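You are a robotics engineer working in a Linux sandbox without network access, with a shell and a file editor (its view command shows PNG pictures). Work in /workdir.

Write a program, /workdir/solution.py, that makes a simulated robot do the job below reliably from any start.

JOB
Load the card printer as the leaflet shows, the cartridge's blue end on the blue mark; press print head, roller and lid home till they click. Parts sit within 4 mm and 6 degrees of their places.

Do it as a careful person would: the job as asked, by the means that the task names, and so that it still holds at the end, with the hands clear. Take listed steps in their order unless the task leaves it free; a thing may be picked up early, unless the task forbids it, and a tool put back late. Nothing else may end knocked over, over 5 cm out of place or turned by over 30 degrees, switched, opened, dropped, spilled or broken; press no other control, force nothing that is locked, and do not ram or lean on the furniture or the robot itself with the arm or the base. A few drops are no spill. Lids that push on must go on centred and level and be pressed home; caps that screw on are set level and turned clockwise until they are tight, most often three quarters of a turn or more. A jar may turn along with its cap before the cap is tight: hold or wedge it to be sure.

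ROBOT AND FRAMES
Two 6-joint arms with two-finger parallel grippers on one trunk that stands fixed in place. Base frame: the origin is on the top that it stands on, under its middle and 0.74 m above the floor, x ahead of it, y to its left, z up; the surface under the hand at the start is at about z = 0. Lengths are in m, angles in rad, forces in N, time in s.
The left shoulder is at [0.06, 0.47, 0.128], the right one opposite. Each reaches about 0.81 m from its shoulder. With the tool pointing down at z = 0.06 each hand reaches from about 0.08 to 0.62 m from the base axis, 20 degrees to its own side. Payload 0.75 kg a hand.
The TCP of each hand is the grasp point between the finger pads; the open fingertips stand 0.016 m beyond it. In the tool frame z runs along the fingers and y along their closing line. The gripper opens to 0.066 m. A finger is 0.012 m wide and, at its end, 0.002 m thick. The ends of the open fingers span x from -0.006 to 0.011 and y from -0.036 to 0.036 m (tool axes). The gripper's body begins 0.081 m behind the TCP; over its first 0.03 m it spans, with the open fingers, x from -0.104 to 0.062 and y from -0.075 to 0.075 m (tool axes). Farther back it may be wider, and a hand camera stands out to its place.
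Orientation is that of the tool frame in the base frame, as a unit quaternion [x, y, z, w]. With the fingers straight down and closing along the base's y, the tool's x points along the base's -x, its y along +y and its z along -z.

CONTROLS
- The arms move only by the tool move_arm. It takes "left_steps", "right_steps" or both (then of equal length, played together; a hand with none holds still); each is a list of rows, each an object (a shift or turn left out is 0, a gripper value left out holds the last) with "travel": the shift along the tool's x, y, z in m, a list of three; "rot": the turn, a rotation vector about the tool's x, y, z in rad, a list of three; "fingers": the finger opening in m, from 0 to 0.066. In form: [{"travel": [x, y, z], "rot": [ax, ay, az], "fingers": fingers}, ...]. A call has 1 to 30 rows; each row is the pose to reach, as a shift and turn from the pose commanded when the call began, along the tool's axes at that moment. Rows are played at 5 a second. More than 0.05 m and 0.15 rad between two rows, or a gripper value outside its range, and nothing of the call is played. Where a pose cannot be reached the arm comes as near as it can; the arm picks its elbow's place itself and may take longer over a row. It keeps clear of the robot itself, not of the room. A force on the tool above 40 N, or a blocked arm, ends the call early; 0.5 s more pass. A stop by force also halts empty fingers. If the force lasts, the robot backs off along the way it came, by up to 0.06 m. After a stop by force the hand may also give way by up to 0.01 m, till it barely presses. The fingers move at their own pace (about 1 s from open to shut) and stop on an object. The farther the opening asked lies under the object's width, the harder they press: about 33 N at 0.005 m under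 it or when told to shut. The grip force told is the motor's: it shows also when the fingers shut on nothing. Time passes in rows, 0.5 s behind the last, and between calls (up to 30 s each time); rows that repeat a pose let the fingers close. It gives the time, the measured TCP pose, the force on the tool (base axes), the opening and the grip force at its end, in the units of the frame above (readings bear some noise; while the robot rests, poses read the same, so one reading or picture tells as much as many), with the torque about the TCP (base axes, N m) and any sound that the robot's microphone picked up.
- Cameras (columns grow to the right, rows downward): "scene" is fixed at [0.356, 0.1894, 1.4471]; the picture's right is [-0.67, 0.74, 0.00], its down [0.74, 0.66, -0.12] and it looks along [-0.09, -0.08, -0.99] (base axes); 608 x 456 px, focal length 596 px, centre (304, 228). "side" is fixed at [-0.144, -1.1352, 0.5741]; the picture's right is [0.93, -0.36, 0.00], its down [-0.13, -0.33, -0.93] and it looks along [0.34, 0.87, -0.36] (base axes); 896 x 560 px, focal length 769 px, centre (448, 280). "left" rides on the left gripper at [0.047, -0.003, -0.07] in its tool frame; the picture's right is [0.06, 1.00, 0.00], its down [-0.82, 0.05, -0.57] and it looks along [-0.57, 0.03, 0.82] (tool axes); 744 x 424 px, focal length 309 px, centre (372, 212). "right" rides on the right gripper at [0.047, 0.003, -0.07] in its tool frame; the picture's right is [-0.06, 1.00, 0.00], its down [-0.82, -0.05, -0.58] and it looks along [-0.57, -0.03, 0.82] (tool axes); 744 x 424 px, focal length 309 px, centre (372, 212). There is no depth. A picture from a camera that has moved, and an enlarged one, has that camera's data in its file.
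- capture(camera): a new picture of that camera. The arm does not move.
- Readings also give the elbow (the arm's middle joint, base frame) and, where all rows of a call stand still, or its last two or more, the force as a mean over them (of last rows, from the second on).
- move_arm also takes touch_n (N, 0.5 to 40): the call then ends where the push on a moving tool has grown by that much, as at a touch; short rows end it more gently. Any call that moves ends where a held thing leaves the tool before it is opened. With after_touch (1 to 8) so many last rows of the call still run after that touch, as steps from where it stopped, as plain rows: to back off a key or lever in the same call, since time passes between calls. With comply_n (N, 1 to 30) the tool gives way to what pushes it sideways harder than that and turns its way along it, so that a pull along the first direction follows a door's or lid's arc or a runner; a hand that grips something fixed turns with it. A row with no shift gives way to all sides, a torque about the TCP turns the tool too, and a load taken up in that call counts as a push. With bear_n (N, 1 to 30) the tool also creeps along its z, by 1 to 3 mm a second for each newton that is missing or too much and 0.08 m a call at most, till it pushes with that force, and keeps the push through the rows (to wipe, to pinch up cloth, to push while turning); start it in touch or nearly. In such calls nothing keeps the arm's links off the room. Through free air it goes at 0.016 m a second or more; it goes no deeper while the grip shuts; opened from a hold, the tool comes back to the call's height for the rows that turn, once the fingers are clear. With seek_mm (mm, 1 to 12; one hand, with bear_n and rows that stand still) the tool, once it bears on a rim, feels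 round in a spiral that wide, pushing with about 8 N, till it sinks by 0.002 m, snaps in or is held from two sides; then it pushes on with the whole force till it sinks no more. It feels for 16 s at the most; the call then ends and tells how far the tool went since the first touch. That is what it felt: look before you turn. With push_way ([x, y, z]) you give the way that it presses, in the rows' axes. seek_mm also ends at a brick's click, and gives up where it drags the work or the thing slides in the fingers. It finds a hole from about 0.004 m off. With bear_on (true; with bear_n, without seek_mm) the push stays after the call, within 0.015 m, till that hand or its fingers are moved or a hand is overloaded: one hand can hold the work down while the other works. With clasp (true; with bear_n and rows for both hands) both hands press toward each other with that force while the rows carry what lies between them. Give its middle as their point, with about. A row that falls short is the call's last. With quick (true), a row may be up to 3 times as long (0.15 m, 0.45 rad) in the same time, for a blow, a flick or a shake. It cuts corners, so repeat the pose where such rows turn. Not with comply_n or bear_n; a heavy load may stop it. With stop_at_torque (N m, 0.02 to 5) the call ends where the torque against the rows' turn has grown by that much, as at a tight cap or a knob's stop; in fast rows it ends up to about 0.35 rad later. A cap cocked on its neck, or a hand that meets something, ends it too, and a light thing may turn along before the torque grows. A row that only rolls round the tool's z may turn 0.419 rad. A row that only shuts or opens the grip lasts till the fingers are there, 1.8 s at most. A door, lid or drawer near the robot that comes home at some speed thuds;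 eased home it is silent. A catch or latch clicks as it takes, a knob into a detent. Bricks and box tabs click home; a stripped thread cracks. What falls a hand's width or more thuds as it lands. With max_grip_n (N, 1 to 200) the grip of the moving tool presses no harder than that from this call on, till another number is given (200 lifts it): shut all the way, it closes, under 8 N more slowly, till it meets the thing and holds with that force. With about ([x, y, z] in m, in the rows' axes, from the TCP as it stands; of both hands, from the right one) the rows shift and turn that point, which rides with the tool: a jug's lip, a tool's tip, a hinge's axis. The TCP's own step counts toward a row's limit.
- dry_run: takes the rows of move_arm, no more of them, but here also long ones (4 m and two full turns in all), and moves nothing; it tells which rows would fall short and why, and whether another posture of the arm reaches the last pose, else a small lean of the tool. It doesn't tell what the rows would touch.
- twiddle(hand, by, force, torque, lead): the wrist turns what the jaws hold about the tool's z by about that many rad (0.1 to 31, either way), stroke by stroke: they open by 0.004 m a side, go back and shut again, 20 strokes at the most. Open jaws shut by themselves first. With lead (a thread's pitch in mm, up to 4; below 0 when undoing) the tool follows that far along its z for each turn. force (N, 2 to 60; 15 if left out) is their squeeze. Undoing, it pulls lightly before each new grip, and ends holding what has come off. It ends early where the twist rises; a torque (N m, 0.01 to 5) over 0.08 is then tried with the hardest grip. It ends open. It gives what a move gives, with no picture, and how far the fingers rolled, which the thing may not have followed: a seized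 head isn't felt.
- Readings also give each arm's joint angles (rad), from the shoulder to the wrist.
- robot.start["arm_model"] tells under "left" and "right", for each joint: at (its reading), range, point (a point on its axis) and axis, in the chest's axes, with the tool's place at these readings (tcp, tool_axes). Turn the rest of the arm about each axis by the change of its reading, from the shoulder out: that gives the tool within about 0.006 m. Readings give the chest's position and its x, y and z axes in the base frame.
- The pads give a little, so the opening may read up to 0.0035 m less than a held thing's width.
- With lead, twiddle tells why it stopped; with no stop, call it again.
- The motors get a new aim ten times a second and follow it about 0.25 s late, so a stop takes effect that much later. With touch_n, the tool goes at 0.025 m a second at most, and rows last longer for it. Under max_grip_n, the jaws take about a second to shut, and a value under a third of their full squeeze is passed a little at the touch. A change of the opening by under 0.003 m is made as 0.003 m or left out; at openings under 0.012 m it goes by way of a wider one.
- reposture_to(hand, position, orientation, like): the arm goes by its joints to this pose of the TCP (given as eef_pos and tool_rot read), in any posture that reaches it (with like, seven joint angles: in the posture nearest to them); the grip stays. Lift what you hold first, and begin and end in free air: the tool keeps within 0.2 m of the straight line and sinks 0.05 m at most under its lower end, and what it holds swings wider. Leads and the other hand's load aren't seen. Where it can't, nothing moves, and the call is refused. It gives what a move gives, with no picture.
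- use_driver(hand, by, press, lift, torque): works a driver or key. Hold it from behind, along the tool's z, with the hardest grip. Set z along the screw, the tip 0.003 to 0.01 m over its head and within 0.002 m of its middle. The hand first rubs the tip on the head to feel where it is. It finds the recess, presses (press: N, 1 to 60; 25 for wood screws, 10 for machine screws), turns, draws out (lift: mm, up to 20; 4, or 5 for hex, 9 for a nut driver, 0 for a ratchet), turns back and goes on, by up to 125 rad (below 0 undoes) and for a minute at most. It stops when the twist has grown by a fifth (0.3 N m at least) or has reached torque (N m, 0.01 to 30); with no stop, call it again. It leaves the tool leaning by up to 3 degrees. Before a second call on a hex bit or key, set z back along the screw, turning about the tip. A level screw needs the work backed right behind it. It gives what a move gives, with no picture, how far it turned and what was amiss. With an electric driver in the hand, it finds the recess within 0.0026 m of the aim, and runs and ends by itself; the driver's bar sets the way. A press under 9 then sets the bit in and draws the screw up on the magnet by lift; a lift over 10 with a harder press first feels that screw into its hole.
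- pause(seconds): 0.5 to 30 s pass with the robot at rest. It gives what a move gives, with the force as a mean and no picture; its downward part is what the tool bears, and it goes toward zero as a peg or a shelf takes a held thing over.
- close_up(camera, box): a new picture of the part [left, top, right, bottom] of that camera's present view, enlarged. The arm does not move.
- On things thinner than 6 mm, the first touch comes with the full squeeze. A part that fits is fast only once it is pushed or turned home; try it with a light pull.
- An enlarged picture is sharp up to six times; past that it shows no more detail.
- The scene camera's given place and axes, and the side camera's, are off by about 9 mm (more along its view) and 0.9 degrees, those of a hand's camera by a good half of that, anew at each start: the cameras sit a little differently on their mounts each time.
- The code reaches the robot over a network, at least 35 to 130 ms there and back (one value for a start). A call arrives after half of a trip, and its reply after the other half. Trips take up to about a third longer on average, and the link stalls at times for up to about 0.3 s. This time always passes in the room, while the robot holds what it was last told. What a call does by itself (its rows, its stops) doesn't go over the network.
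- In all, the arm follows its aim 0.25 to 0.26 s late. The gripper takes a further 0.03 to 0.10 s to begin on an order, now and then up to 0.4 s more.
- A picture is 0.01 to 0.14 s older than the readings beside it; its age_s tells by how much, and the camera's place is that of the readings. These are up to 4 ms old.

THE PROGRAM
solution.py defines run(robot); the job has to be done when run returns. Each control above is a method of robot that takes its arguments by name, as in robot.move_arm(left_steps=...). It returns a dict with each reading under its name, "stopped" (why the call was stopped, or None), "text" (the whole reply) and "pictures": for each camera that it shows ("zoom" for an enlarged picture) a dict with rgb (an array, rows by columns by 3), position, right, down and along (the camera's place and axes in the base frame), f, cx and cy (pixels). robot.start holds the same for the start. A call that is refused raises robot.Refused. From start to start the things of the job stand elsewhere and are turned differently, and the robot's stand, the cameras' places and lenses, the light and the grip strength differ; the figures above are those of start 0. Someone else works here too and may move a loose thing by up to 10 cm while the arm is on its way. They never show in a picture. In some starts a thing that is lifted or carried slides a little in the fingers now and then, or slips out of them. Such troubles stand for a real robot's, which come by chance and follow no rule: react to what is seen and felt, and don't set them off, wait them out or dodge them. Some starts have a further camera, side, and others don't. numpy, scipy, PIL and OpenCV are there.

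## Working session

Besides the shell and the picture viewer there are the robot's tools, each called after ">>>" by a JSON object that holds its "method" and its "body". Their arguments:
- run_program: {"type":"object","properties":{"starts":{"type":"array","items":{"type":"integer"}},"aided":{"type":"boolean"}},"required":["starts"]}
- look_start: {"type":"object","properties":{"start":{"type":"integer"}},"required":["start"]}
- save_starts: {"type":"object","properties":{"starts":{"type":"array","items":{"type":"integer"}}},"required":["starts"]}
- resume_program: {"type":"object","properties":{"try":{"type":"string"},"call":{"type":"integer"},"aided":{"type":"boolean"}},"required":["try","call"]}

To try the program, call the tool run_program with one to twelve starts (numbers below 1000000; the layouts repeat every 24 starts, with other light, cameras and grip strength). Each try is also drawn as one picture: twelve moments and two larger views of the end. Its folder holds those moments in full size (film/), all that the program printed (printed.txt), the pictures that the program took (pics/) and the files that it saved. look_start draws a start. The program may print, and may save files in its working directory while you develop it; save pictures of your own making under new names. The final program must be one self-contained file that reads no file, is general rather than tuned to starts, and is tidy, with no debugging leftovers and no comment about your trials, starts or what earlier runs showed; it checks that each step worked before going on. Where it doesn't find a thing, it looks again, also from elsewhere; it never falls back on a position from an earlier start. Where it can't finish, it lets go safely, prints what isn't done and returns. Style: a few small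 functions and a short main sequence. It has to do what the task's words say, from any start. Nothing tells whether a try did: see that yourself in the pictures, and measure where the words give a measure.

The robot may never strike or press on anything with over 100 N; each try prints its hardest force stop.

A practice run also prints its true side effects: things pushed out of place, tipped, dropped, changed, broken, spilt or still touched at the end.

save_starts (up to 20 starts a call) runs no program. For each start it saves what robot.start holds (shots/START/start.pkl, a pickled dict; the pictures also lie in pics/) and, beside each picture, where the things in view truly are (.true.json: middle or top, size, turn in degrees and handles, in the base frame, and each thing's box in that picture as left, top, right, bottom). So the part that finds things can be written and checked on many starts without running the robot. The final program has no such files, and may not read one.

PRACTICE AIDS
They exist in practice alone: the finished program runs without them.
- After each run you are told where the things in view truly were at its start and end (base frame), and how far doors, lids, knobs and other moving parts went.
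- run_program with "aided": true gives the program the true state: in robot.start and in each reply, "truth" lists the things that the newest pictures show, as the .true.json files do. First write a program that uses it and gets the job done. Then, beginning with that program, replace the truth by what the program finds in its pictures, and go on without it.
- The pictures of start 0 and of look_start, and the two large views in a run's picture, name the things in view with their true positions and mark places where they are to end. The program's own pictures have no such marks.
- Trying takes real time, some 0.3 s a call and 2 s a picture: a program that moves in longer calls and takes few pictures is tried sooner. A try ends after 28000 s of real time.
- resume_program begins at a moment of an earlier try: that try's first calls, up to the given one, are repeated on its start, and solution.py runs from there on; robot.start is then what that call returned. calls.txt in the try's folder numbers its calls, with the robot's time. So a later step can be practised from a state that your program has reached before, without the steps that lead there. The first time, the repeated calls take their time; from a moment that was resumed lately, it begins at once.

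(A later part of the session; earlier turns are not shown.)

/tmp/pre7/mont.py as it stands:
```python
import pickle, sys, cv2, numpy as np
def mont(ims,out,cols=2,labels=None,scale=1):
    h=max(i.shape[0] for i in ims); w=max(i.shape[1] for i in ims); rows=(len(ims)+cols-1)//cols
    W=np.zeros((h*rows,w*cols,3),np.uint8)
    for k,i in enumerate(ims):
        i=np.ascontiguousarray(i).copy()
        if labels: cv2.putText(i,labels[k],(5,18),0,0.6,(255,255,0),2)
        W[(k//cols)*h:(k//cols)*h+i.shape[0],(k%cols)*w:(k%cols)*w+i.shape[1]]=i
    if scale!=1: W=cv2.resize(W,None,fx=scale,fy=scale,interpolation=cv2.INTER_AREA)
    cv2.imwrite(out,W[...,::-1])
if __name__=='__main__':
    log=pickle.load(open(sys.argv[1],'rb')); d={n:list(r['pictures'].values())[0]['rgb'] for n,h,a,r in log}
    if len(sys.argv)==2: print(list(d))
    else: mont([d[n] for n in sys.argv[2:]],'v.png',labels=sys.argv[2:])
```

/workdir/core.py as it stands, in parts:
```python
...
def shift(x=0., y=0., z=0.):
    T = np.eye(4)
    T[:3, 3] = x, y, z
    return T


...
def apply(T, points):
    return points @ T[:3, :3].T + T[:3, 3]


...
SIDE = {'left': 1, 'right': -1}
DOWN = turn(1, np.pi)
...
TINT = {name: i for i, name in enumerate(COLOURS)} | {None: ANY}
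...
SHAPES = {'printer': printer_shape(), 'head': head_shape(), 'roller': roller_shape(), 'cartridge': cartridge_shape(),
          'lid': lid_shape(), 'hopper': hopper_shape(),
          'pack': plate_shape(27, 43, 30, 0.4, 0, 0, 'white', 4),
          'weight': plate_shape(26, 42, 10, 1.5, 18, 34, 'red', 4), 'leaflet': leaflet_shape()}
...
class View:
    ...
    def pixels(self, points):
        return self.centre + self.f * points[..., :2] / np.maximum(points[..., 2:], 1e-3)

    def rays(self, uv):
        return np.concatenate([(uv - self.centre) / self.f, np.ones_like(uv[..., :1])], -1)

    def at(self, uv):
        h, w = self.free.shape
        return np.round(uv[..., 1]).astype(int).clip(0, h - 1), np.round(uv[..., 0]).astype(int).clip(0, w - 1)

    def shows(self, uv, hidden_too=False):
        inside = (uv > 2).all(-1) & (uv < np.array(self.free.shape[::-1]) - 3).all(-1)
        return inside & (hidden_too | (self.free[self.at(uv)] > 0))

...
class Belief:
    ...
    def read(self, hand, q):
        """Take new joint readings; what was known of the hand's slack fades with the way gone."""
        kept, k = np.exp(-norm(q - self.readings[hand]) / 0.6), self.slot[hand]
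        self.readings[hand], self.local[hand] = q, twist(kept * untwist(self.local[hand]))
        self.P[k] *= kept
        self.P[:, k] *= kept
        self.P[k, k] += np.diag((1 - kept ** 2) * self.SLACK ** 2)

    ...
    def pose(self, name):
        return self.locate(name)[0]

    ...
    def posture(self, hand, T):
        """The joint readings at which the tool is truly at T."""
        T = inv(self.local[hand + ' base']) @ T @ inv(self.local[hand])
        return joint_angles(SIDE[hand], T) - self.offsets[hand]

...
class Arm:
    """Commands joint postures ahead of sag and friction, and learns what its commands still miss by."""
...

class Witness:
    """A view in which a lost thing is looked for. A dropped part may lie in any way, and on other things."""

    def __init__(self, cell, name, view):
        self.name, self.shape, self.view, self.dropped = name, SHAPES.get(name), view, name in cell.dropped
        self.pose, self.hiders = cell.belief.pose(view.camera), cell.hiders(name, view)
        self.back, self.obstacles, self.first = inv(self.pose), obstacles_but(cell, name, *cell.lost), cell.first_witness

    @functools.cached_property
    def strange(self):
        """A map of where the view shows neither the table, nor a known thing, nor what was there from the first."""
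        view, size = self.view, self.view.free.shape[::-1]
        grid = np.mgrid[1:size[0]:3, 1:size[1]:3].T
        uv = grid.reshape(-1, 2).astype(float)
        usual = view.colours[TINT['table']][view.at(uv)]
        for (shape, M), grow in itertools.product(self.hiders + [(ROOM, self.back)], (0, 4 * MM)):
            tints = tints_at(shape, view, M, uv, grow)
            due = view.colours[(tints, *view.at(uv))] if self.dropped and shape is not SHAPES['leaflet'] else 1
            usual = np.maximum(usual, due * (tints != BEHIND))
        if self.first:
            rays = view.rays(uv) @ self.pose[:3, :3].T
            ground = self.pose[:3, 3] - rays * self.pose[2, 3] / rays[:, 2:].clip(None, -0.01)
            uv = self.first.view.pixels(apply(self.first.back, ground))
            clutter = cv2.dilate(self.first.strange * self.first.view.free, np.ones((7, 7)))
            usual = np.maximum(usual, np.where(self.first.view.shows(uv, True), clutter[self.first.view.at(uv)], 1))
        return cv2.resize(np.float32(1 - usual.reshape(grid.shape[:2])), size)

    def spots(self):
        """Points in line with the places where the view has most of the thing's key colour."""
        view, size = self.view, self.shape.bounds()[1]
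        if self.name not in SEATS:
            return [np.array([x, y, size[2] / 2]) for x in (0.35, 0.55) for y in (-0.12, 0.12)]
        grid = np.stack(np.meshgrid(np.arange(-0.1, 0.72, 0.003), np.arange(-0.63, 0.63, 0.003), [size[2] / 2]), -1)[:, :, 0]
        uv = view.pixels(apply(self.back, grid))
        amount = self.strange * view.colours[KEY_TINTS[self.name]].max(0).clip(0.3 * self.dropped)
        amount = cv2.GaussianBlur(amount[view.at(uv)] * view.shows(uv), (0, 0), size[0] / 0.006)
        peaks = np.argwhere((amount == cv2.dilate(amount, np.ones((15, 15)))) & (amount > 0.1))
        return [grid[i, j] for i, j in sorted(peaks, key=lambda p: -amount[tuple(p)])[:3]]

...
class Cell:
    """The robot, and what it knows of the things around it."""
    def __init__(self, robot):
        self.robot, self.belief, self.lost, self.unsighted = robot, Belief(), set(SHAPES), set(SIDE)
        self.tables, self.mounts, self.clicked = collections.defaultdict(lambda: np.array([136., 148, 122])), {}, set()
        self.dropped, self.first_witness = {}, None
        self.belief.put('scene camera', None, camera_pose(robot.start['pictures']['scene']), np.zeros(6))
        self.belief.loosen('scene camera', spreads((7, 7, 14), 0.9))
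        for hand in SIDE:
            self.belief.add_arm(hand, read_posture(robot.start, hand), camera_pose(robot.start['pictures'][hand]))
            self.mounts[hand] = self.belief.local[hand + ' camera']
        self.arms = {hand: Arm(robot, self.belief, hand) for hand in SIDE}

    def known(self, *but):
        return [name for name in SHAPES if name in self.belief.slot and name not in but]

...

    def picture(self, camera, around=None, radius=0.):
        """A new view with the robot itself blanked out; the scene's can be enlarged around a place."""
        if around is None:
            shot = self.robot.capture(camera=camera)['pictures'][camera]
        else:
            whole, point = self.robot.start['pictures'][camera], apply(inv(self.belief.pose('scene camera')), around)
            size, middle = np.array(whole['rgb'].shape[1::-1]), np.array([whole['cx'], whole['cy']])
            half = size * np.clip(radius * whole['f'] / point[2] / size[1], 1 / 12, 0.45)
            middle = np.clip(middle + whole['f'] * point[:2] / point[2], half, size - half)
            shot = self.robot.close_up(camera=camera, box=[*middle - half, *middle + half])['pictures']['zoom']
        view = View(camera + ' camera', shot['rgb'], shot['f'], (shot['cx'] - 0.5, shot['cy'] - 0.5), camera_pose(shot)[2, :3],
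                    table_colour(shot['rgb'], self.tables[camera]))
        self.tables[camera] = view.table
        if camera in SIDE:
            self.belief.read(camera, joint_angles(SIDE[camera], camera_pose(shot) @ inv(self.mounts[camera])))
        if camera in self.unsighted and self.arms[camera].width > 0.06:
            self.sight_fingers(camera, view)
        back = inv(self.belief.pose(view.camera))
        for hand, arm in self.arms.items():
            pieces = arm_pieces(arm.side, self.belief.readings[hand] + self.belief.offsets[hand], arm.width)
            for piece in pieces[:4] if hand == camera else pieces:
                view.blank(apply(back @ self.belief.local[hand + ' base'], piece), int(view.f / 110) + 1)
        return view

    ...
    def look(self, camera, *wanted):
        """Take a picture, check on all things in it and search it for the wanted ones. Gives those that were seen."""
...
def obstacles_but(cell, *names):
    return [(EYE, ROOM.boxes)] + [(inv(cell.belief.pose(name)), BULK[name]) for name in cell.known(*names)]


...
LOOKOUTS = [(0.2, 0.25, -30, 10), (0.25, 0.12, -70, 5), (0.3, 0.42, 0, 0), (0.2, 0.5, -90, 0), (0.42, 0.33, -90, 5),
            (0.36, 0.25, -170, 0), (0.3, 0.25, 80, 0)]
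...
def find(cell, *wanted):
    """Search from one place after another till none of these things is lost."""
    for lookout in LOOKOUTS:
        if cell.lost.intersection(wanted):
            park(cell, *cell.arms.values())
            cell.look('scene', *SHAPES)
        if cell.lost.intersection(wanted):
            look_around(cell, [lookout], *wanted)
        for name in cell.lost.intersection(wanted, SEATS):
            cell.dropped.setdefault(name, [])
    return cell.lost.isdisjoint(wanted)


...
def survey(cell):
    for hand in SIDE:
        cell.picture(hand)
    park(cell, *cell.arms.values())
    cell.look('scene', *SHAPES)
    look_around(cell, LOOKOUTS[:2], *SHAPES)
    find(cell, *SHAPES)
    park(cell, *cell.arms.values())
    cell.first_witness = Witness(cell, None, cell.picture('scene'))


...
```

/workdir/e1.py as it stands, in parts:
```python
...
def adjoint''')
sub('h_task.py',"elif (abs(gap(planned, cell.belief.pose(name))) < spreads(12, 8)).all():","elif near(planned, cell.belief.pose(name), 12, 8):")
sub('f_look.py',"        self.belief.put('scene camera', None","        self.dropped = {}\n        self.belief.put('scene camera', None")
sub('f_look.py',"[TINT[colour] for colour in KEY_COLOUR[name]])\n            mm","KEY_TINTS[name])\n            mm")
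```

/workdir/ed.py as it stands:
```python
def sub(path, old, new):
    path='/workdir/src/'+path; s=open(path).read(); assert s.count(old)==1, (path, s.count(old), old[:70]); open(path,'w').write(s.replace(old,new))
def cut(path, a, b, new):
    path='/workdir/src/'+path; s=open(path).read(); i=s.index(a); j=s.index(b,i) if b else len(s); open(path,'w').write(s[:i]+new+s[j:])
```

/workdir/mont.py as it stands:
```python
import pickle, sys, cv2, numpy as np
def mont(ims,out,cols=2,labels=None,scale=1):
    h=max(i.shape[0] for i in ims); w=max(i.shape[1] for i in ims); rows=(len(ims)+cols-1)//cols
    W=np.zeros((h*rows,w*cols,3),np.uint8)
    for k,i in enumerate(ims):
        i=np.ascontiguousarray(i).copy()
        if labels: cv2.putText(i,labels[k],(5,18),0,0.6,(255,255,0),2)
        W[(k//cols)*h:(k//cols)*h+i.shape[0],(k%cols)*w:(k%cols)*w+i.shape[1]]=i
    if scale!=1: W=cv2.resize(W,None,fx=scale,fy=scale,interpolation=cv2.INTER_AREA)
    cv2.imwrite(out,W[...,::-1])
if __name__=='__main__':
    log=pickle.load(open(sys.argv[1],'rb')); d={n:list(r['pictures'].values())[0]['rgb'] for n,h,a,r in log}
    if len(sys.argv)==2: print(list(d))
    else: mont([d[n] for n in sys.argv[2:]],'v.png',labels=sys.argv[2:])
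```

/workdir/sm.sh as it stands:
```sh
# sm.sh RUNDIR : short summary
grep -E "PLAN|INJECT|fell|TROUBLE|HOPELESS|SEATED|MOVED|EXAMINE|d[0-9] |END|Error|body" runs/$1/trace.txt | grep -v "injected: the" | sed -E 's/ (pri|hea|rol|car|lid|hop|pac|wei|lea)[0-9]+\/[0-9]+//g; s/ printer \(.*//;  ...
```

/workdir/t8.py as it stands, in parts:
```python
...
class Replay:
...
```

```bash
cd /workdir && sh sm.sh 025_start26 0 9999 170; tail -40 runs/025_start26/trace.txt | cut -c1-200; ls runs/025_start26 | head -30; for s in 24 25 26 27 28 29; do grep END runs/025_start$s/trace.txt; done
```

```text
[43]  look9 scene ?hop44d0 ?hop39d0 ?hop38d0 
[44] PLAN head left 28  lean 30>60 (0.33 0.29) > (0.45 0.36) tilt 0
[67] PLAN head left 12  lean 0>0 (0.45 0.36) > seat
[103] SEATED head
[103] PLAN roller left 28  lean 40>50 (0.22 0.23) > (0.13 0.20) tilt 0
[127] PLAN roller left 28  lean 20>20 (0.13 0.20) > seat
[160] SEATED roller
[160] PLAN cartridge left 34  lean 10>10 (0.42 0.22) > seat
[189] SEATED cartridge
[189] PLAN lid right 12  lean 30>30 (0.41 -0.40) > seat
[223] SEATED lid
[229]  look59 scene ?hop54d0 ?hop35d0 ?hop43d0 
[229] EXAMINE
[233]  look60 right ?hop44d1 ?hop29d1  err (203 64 36) tilt 0/151
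[233] NO PLAN hopper
[233] EXAMINE
[235]  look61 right ?hop25d2 ?hop25d2 
[240]  look62 scene ?hop40d3 ?hop40d3 ?hop42d3 
[240] NO PLAN hopper
[240] EXAMINE
[244]  look63 left ?hop24d4 ?hop24d4 
[250]  look64 scene ?hop36d5 ?hop33d5 ?hop44d5 
[250] NO PLAN hopper
[250] EXAMINE
[252]  look65 left ?hop20d6 ?hop22d6 
[257]  look66 scene ?hop54d7 ?hop36d7 ?hop44d7 
[257] NO PLAN hopper
[257] EXAMINE
[260]  look67 right ?hop35d8 ?hop27d8 
[260] HOPELESS no hand can move the hopper
[263] END real 1761s
[219] LET_GO
[220]   touch push 0.0 lag (0.0 0.1 -0.1 0.0 0.2 -0.0) F (1 2 3)
[221]   grip 30 -> 30.4 0.1N
[223]  look58 right lid63/2 
[223] SEATED lid t=553.7
[223] STATE
[229]  look59 scene pri64/1 lid57/2 pac76/0 wei77/0 lea76/1 ?hop54d0 ?hop35d0 ?hop43d0 hop52/1 
[229] EXAMINE
[230]   grip 66 -> 66.1 0.1N
[233]  look60 right ?hop44d1 ?hop29d1 hop42/16  err (203 64 36) tilt 0/151
[233] NO PLAN hopper
[233] EXAMINE
[233]   grip 66 -> 66.1 0.0N
[235]  look61 right ?hop25d2 ?hop25d2 
[240]  look62 scene pri65/1 lid54/1 pac77/0 wei77/0 lea76/1 ?hop40d3 ?hop40d3 ?hop42d3 hop63/0 
[240] NO PLAN hopper
[240] EXAMINE
[241]   grip 66 -> 66.1 0.0N
[244]  look63 left lid72/1 lea81/0 ?hop24d4 ?hop24d4 
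[250]  look64 scene pri64/1 lid56/0 pac76/0 wei77/0 lea75/1 ?hop36d5 ?hop33d5 ?hop44d5 hop67/9 
[250] NO PLAN hopper
[250] EXAMINE
[250]   grip 66 -> 66.1 0.1N
[252]  look65 left lid57/1 ?hop20d6 ?hop22d6 
[257]  look66 scene pri65/1 lid57/0 pac77/0 wei77/0 lea76/1 ?hop54d7 ?hop36d7 ?hop44d7 hop52/0 
[257] NO PLAN hopper
[257] EXAMINE
[257]   grip 66 -> 66.1 0.1N
[260]  look67 right ?hop35d8 ?hop27d8 
[260] HOPELESS no hand can move the hopper
[263] END real 1761s
[263]   truth cartridge [0.356, 0.07, 0.091] -90.0 0
[263]   truth hopper [0.112, -0.141, 0.028] -85.0 0
[263]   truth pack [0.358, 0.446, 0.015] -148.0 0
[263]   truth weight [0.615, 0.306, 0.017] -121.0 0
[263]   truth head [0.355, 0.07, 0.075] -90.0 0
[263]   truth roller [0.355, -0.018, 0.082] -90.0 0
[263]   truth lid [0.355, 0.05, 0.126] -90.0 0
[263]   truth printer [0.355, -0.015, 0.053] -90.0 0
[263]   truth leaflet [0.612, -0.014, 0.133] -92.0 0
calls.txt
film
film.png
first.pkl
o001.jpg
o002.jpg
o003.jpg
o004.jpg
o005.jpg
o006.jpg
o007.jpg
o008.jpg
o009.jpg
o010.jpg
o011.jpg
o012.jpg
o013.jpg
o014.jpg
o015.jpg
o016.jpg
o017.jpg
o018.jpg
o019.jpg
o020.jpg
o021.jpg
o022.jpg
o023.jpg
o024.jpg
o025.jpg
o026.jpg
[425] END real 1253s
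[371] END real 1099s
[263] END real 1761s
[384] END real 1065s
[410] END real 1478s
[416] END real 1518s
```

View /workdir/runs/025_start26/film.png

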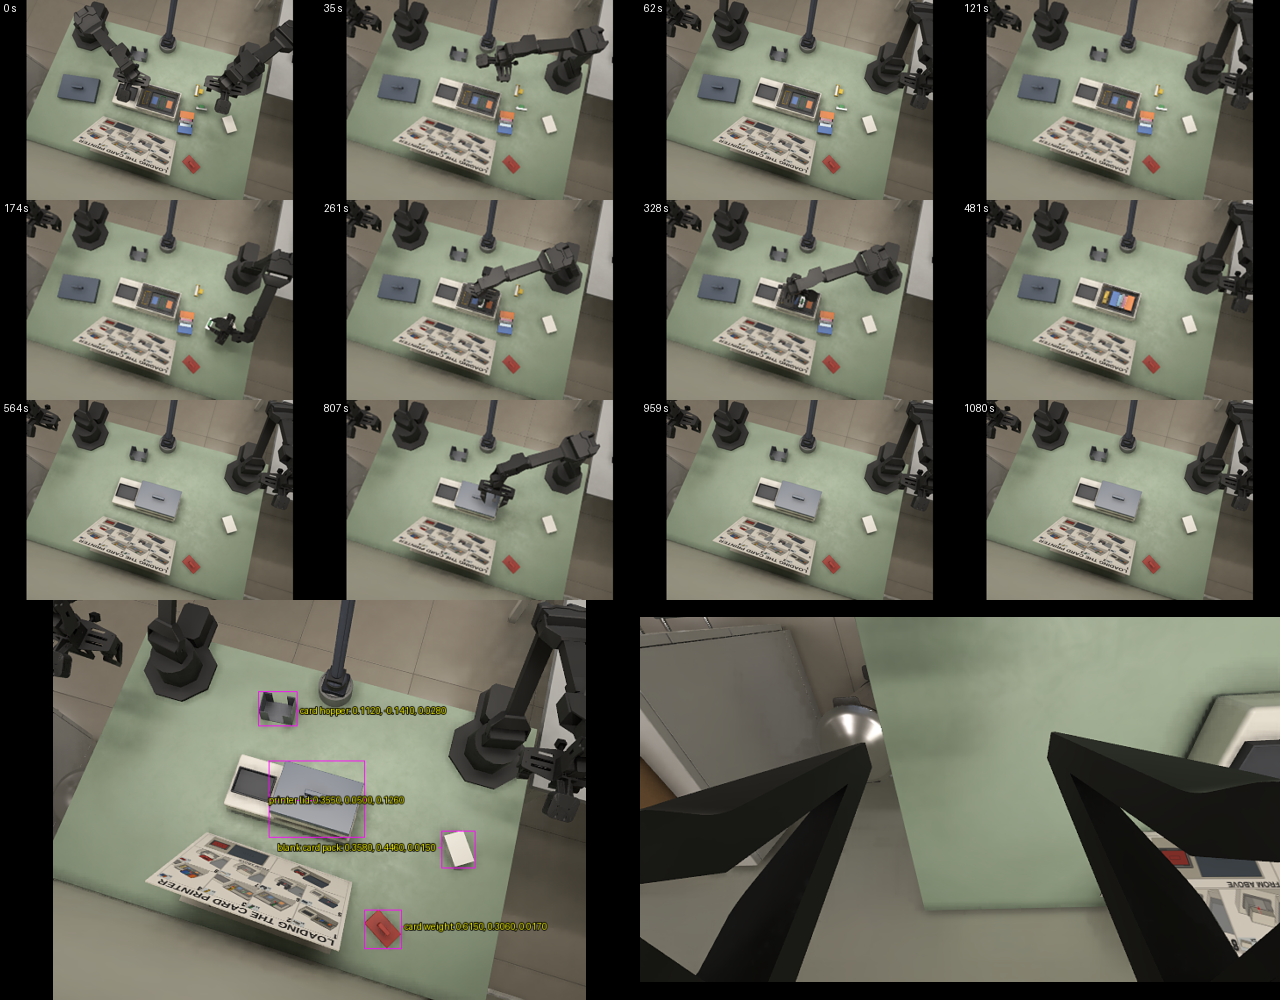

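```bash
cd /workdir && head -14 runs/025_start26/trace.txt | cut -c1-330; grep -E "look[0-9]+ .*hop" runs/025_start26/trace.txt | sed -E 's/ (pri|hea|rol|car|lid|pac|wei|lea)[!]?[0-9]+\/[0-9]+//g' | cut -c1-120; cat ov.py; python ov.py runs/025_start26 1 6 7 8 9 59 c=2
```

```text
[19]  look1 scene ?pri50 ?pri50 ?pri50 ?pri30 pri50/1 ?lea39 ?lea40 ?lea79 ?lea79 lea80/5 ?hea64 ?rol69 ?car63 ?car63 ?lid61 ?lid21 ?lid28 ?hop27 ?hop27 ?hop25 ?pac32 ?pac32 ?pac36 ?wei78 wei78/1 rol69/0 hea64/0 car63/0 lid61/2 
[21]  look2 left pri54/1 hea67/6 rol76/1 car73/3 wei65/1 lea73/0 ?hop48 ?hop29 ?hop-15 ?pac76 pac75/5 
[23]  look3 left pri63/1 car75/1 lid66/0 lea73/1 ?hop34 ?hop35 ?hop35 
[26]  look4 right pri53/4 lid55/18 wei79/14 lea76/1 ?hop30 ?hop45 
[28]  look5 right pri61/2 hea74/2 rol62/2 car74/1 pac67/0 wei80/1 lea75/1 ?hop16 ?hop23 ?hop24 
[33]  look6 scene pri49/1 hea58/0 rol55/0 car63/0 lid65/0 pac76/0 wei77/1 lea77/1 ?hop26 ?hop26 ?hop28 
[35]  look7 left pri58/0 hea65/1 rol73/1 car72/1 pac78/2 lea74/0 ?hop46 ?hop41 ?hop46 
[38]  look8 right pri49/4 lid57/1 wei79/2 lea75/1 ?hop34 ?hop47 
[43]  look9 scene pri50/1 hea58/0 rol55/0 car63/0 lid65/0 pac77/0 wei77/0 lea76/1 ?hop44d0 ?hop39d0 ?hop38d0 hop53/5 
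[44] STATE
[44] PLAN head left 28  lean 30>60 (0.33 0.29) > (0.45 0.36) tilt 0 t=85.8
[44]   grip 66 -> 66.1 0.1N
[47]  look10 left hea63/1 rol69/3  err (-2 -2 0) tilt 90/90
[47] PICK_UP
[19]  look1 scene ?pri50 ?pri50 ?pri50 ?pri30 ?lea39 ?lea40 ?lea79 ?lea79 ?hea64 ?rol69 ?car63 ?car63 ?lid61 ?lid21 ?lid
[21]  look2 left ?hop48 ?hop29 ?hop-15 ?pac76 
[23]  look3 left ?hop34 ?hop35 ?hop35 
[26]  look4 right ?hop30 ?hop45 
[28]  look5 right ?hop16 ?hop23 ?hop24 
[33]  look6 scene ?hop26 ?hop26 ?hop28 
[35]  look7 left ?hop46 ?hop41 ?hop46 
[38]  look8 right ?hop34 ?hop47 
[43]  look9 scene ?hop44d0 ?hop39d0 ?hop38d0 hop53/5 
[58]  look13 left H:hea hop31/3  inhand (-0.5 0.0 0.4 0.0 -0.2 0.0) ERR (-0 -1 -1) tilt 2/0
[60]  look14 left H:hea hop!30/5  inhand (-0.5 0.0 0.4 0.0 -0.2 0.0) ERR (0 0 -1) tilt 1/1
[67]  look15 left hop!26/2 ?hea67  err (-1 -2 0) tilt 0/0
[71]  look16 left hop!30/2 
[209]  look54 right H:lid64/1 hop!14/1  inhand (-0.8 -0.0 -1.0 0.1 -0.2 0.1) off (-0.9 -1.8 61.9 -0.5 -0.0 0.1) true (-1
[229]  look59 scene ?hop54d0 ?hop35d0 ?hop43d0 hop52/1 
[233]  look60 right ?hop44d1 ?hop29d1 hop42/16  err (203 64 36) tilt 0/151
[235]  look61 right ?hop25d2 ?hop25d2 
[240]  look62 scene ?hop40d3 ?hop40d3 ?hop42d3 hop63/0 
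[244]  look63 left ?hop24d4 ?hop24d4 
[250]  look64 scene ?hop36d5 ?hop33d5 ?hop44d5 hop67/9 
[252]  look65 left ?hop20d6 ?hop22d6 
[257]  look66 scene ?hop54d7 ?hop36d7 ?hop44d7 hop52/0 
[260]  look67 right ?hop35d8 ?hop27d8 
import sys,cv2,glob,os
from mont import mont
# ov.py RUN n n n ... [crop=x0,y0,x1,y1] [s=scale] [c=cols] [raw]
a=sys.argv[2:]; o=dict(x.split('=') for x in a if '=' in x); ns=[int(x) for x in a if x.isdigit()]
ims=[cv2.imread(f'{sys.argv[1]}/o{n:03d}.jpg')[...,::-1] for n in ns]
if 'crop' in o: x0,y0,x1,y1=map(int,o['crop'].split(',')); ims=[i[y0:y1,x0:x1] for i in ims]
s=float(o.get('s',1)); ims=[cv2.resize(i,None,fx=s,fy=s,interpolation=cv2.INTER_CUBIC if s>1 else cv2.INTER_AREA) for i in ims]
if os.path.exists('v.png'): os.remove('v.png')
mont(ims,'v.png',int(o.get('c',2)),[str(n) for n in ns])
```

View /workdir/v.png

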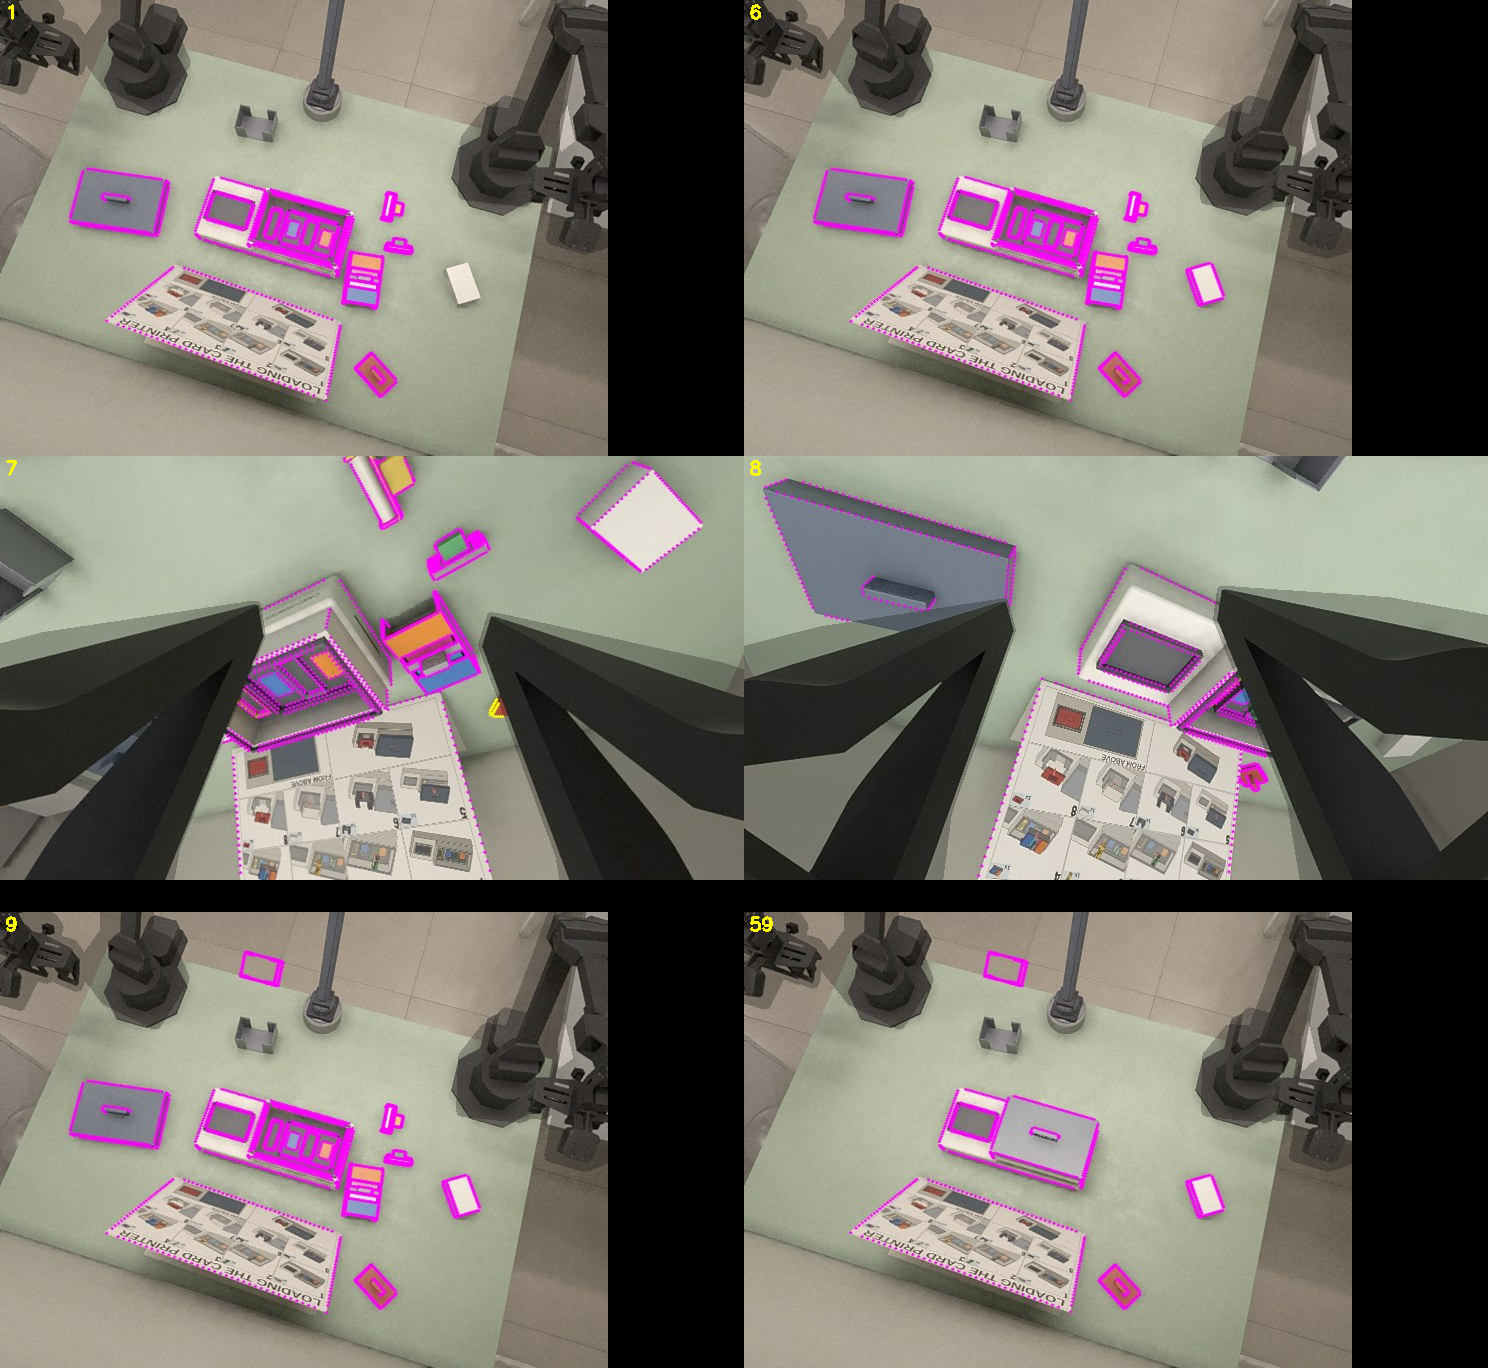

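```bash
cd /workdir && export OMP_NUM_THREADS=1 && cat > t11.py <<'E'
from t8 import *
ims=[]
for S in range(12):
    R=Replay(S); c=Cell(R)
    for i,(cam,a) in enumerate(R.caps):
        R.i=i
        if i<2: c.picture(cam); continue
        if i in(2,6):
            for h in SIDE: c.belief.read(h,c.belief.posture(h,shift(.22,.5*SIDE[h],.283)@DOWN))
        if i==2: v=c.picture(cam)
        c.look(cam,'printer','leaflet')
    back=inv(c.belief.pose('scene camera'))
    g=np.stack(np.meshgrid(np.arange(-.3,1.0,.004),np.arange(-.8,.8,.004),[0.],indexing='ij'),-1)[:,:,0][::-1,::-1]
    uv=v.pixels(apply(back,g)); im=v.rgb[v.at(uv)]*v.shows(uv,True)[...,None]; im=np.ascontiguousarray(im.astype(np.uint8))
    m=(v.colours[TINT['table']][v.at(uv)]*v.shows(uv)>.5).astype(np.uint8); m=cv2.morphologyEx(m,cv2.MORPH_OPEN,np.ones((5,5)))
    n,L,st,_=cv2.connectedComponentsWithStats(m); k=1+st[1:,4].argmax(); P=g[L==k]
    print(S,P[:,:2].min(0),P[:,:2].max(0),[t['size'] for t in R.start['truth'] if 'leaf' in t['name']], sorted(st[1:,4])[::-1][:4])
    cv2.polylines(im,[cv2.convexHull(np.argwhere(L==k)[:,::-1].astype(np.int32))],True,(255,0,255),1)
    ims.append(im)
mont(ims,'v.png',4,[str(i) for i in range(12)])
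E
python t11.py
```

```text
0 [-0.11 -0.62] [0.77 0.6 ] [[0.42, 0.193, 0.265]] [np.int32(37068), np.int32(50), np.int32(40), np.int32(30)]
1 [-0.06 -0.65] [0.82 0.57] [[0.42, 0.193, 0.265]] [np.int32(39382), np.int32(70)]
2 [-0.06 -0.68] [1.   0.73] [[0.42, 0.193, 0.265]] [np.int32(51401), np.int32(206), np.int32(125), np.int32(56)]
3 [-0.05 -0.58] [0.87 0.66] [[0.42, 0.193, 0.265]] [np.int32(39277), np.int32(395), np.int32(146), np.int32(47)]
4 [-0.1 -0.8] [1.  0.8] [[0.42, 0.193, 0.265]] [np.int32(59349), np.int32(238), np.int32(159), np.int32(65)]
5 [-0.07 -0.68] [0.94 0.54] [[0.42, 0.193, 0.265]] [np.int32(38446), np.int32(150), np.int32(61), np.int32(55)]
6 [-0.06 -0.61] [0.8  0.55] [[0.42, 0.193, 0.265]] [np.int32(32758)]
7 [-0.06 -0.8 ] [1.  0.8] [] [np.int32(53610), np.int32(146), np.int32(35), np.int32(30)]
8 [-0.06 -0.68] [1.   0.55] [[0.42, 0.193, 0.265]] [np.int32(44398), np.int32(32)]
9 [-0.06 -0.7 ] [1.   0.66] [[0.42, 0.193, 0.265]] [np.int32(43872), np.int32(25), np.int32(25)]
10 [-0.06 -0.58] [0.81 0.64] [[0.42, 0.193, 0.265]] [np.int32(39817)]
11 [-0.06 -0.69] [0.77 0.56] [[0.42, 0.193, 0.265]] [np.int32(40403), np.int32(227), np.int32(55), np.int32(41)]
```

View /workdir/v.png

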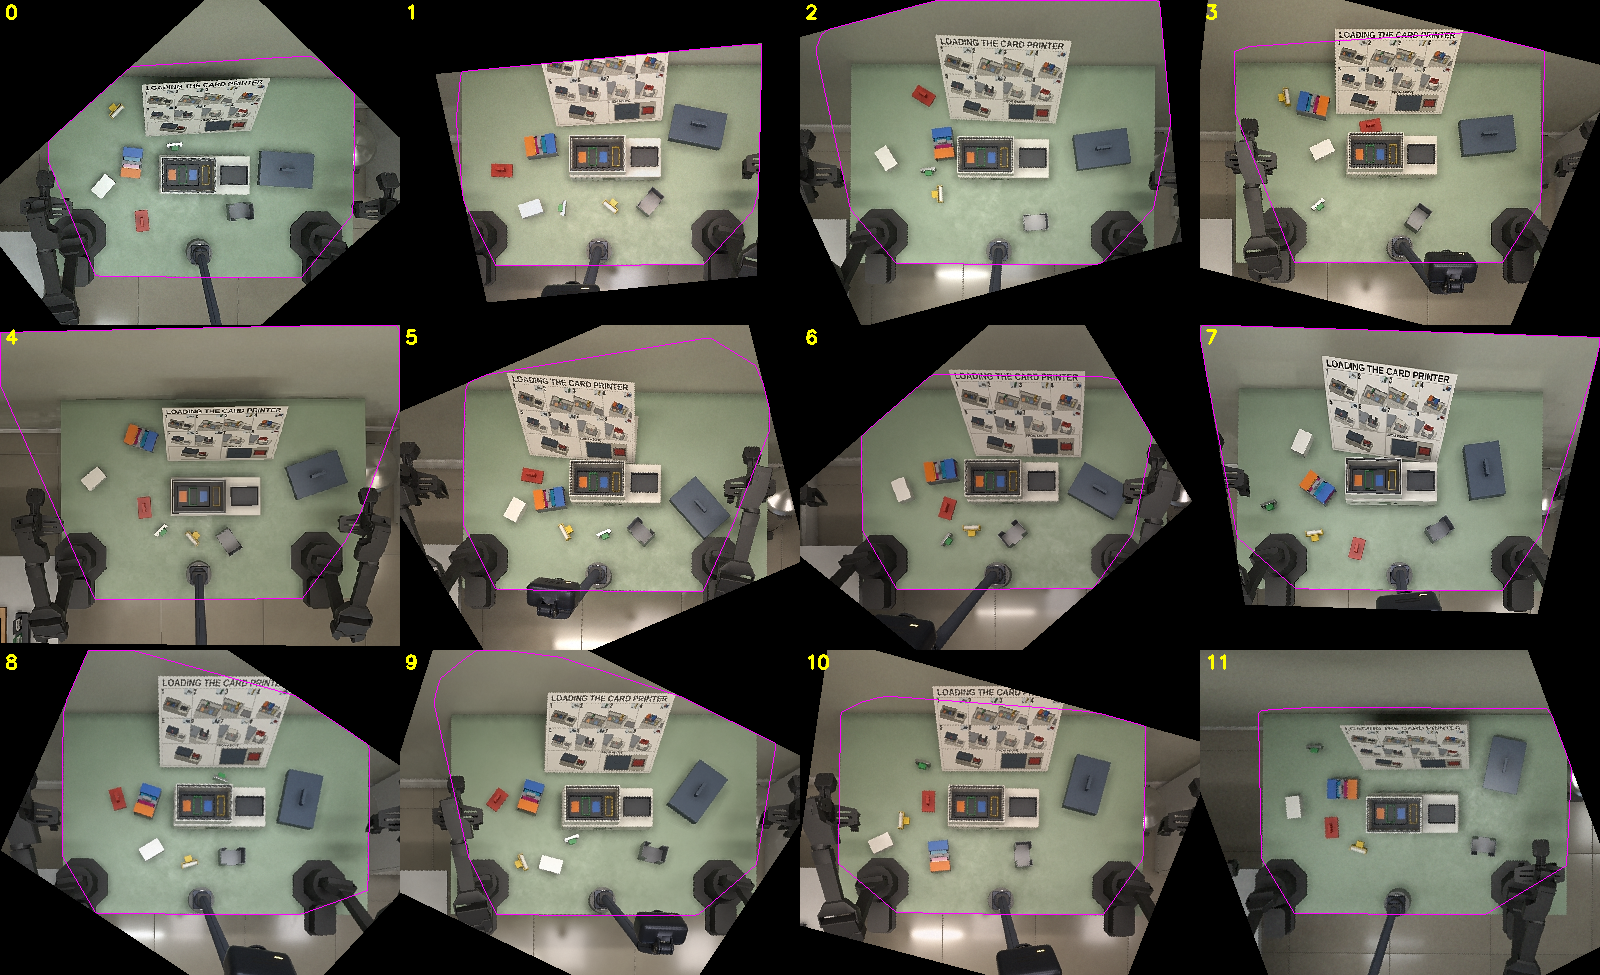

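```bash
cd /workdir && export OMP_NUM_THREADS=1 && python - <<'E'
from ed import *
sub('f_look.py','''class Witness:
''','''def level_grid(x, y, z=0.):
    return np.stack(np.meshgrid(x, y, [z]), -1)[:, :, 0]


def table_top(view, pose):
    """The lowest and the highest x and y of the table's top, from a view from above at this pose."""
    x, y = np.arange(-0.2, 0.72, 0.004), np.arange(-0.75, 0.75, 0.004)
    uv = view.pixels(apply(inv(pose), level_grid(x, y)))
    floor = view.shows(uv) * (0.4 - view.colours[TINT['table']][view.at(uv)])
    x, y = x[floor.sum(0) > 0], y[floor.sum(1) > 0]
    return np.array([[x[x < 0.02].max(initial=-0.2), y[y < -0.5].max(initial=-0.75)], [0.72, y[y > 0.5].min(initial=0.75)]])


class Witness:
''')
sub('f_look.py','''        self.back, self.obstacles, self.first = inv(self.pose), obstacles_but(cell, name, *cell.lost), cell.first_witness
''','''        self.back, self.obstacles = inv(self.pose), obstacles_but(cell, name, *cell.lost)
        self.cell, self.top = cell, table_top(cell.overview, cell.belief.pose('scene camera'))
''')
cut('f_look.py','''        if self.first:
''','''        return cv2.resize(np.float32(1 - usual''','''        rays = view.rays(uv) @ self.pose[:3, :3].T
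        ground = self.pose[:3, 3] - rays * self.pose[2, 3] / rays[:, 2:].clip(None, -0.01)
        beyond = (ground[:, :2] != ground[:, :2].clip(*self.top)).any(1)
        usual = np.max([usual, beyond, self.cell.clutter_at(ground)], 0)
''')
sub('f_look.py','''        grid = np.stack(np.meshgrid(np.arange(-0.1, 0.72, 0.003), np.arange(-0.63, 0.63, 0.003), [size[2] / 2]), -1)[:, :, 0]
''','''        grid = level_grid(*(np.arange(*ends, 0.003) for ends in self.top.T), size[2] / 2)
''')
sub('f_look.py',"        self.dropped, self.first_witness = {}, None\n","")
sub('f_look.py','''        self.arms = {hand: Arm(robot, self.belief, hand) for hand in SIDE}
''','''        self.arms = {hand: Arm(robot, self.belief, hand) for hand in SIDE}
        self.overview = self.picture('scene')
        self.clutter, self.dropped = np.zeros(self.overview.free.shape), {}
''')
sub('f_look.py','''    def picture(self, camera''','''    def note_clutter(self):
        """Remember what else the scene camera shows, so that it is not taken for a part later on."""
        view = self.picture('scene')
        self.clutter = cv2.dilate(Witness(self, None, view).strange * view.free, np.ones((7, 7)))

    def clutter_at(self, points):
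        uv = self.overview.pixels(apply(inv(self.belief.pose('scene camera')), points))
        return self.clutter[self.overview.at(uv)] * self.overview.shows(uv, True)

    def picture(self, camera''')
sub('h_task.py','''    cell.first_witness = Witness(cell, None, cell.picture('scene'))
''','''    cell.look('scene', *SHAPES)
    if not cell.lost and not cell.dropped:
        cell.note_clutter()
''')
sub('h_task.py','''    for lookout in LOOKOUTS:
        if cell.lost.intersection(wanted):
            park''','''    for k, lookout in enumerate(LOOKOUTS):
        if cell.lost.intersection(wanted):
            park''')
E
cat d3.py d6.py; grep -n first_witness *.py | grep -v core.py
```

```text
# discovery benchmark on seen.pkl views: d3.py RUNGLOB [name] [k]
from t5 import *
import glob
def unpack(p): return View(p['cam'],cv2.imdecode(p['png'],1),p['f'],p['centre'],p['up'],p['table'],cv2.imdecode(p['free'],0))
def loadfirst(run):
    if not os.path.exists(run+'/first.pkl'): return None
    d=pickle.load(open(run+'/first.pkl','rb')); w=Witness.__new__(Witness); w.view=unpack(d['view']); w.pose=d['pose']; w.back=inv(w.pose); w.strange=d['strange'].astype(np.float32); return w
def terr(n,T,t):
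    c=apply(T,np.array([0,0,t['size'][2]/2])); return f'err {(np.array(t["centre"])-c)*1e3//1} tilt {t["tilt"]}/{np.arccos(np.clip(T[2,2],-1,1))/DEG:.0f}'
def mkcell(d):
    c=Cell(Fake(ST))
    for n,T in d['poses'].items(): c.belief.put(n,None,T,spreads(1,1))
    c.lost=set(d['lost']); c.belief.put(d['view']['cam'],None,d['C'],spreads(1,.1)); c.dropped[d['name']]=[]
    return c
ST=pickle.load(open('/workdir/shots/0/start.pkl','rb'))
if __name__=='__main__':
  ims=[]
  for f in sorted(glob.glob(f'runs/{sys.argv[1]}/seen.pkl')):
    groups={}
    for d in pickle.load(open(f,'rb')):
        t=d['true']
        if t and (len(sys.argv)<3 or d['name'] in sys.argv[2:]):
            p=apply(inv(d['C']),np.array(t['centre'])); uv=np.array(d['view']['centre'])+d['view']['f']*p[:2]/p[2]; h,w=2*np.array(d['view']['centre'])[::-1]
            v=unpack(d['view'])
            if p[2]>0 and v.shows(uv) and (d['view']['cam'][0]!='s' or norm(d['spot'][:2]-t['centre'][:2])<.04):
                groups.setdefault((d['name'],tuple(np.round(t['centre'],2))),{}).setdefault(d['k'],d)
    for (n,_),G in groups.items():
        earlier=[]; last=[]
        for k,d in list(G.items())[:3]:
            if k<8 or (n in SMALL and os.environ.get("H") and (f[15],k) not in [("0",39),("0",40),("0",41),("0",78),("1",17),("5",11),("0",15)]): continue
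            t0=time.time(); c=mkcell(d); v=unpack(d['view']); w=Witness(c,n,v); tc=np.array(d['true']['centre'])
            S=w.spots(); off=[norm(np.cross(s-tc,unit(tc-w.pose[:3,3]))) for s in S]
            if not S: print(f[5:16],n,k,'NO SPOT'); continue
            s=S[np.argmin(off)]; sc,T=w.best_pose(s,last,earlier)
            print(f[9:16],n,k,v.camera[0],f'spot#{np.argmin(off)} {min(off)*1e3:.0f}mm {len(w.footholds(s))}f score {sc:.2f}',terr(n,T,d['true']),f'{time.time()-t0:.0f}s',flush=True)
            if sc>.5: earlier.append(w); last=[T]
            im=draw(n,v,w.back@T); u=v.pixels(apply(w.back,tc)).astype(int); r=int(v.f*.075/norm(tc-w.pose[:3,3]))+8
            ims.append(cv2.resize(cv2.getRectSubPix(im,(2*r,2*r),tuple(map(float,u))),(200,200),interpolation=cv2.INTER_AREA))
  if ims: mont(ims,os.environ.get('O','v.png'),7,[str(i) for i in range(len(ims))])
# d6.py RUN k... : show the witnesses of these looks with the best pose and the strange map
from d3 import *
D=pickle.load(open(f'runs/{sys.argv[1]}/seen.pkl','rb')); ims=[]; L=[]
for d in D:
    if str(d['k']) in sys.argv[2:]:
        c=mkcell(d); v=unpack(d['view']); w=Witness(c,d['name'],v); im=draw(d['name'],v,w.back@d['T'],others=w.hiders)
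        if os.environ.get('S'): im=np.hstack([im,np.repeat((255*w.strange*v.free)[...,None],3,2).astype(np.uint8)])
        ims.append(cv2.resize(im,None,fx=float(os.environ.get('Z',.5)),fy=float(os.environ.get('Z',.5)),interpolation=cv2.INTER_AREA)); L.append(f"{d['k']} {d['score']:.2f}")
mont(ims,'v.png',int(os.environ.get('C',4)),L)
wrap.py:135:    fw=cell.first_witness; cell.first_witness=None
wrap.py:142:    cell.robot=r; cell.tables=tb; cell.dropped=dr; cell.first_witness=fw
wrap.py:151:    cell.first_witness=loadfirst(os.path.dirname(path))
```

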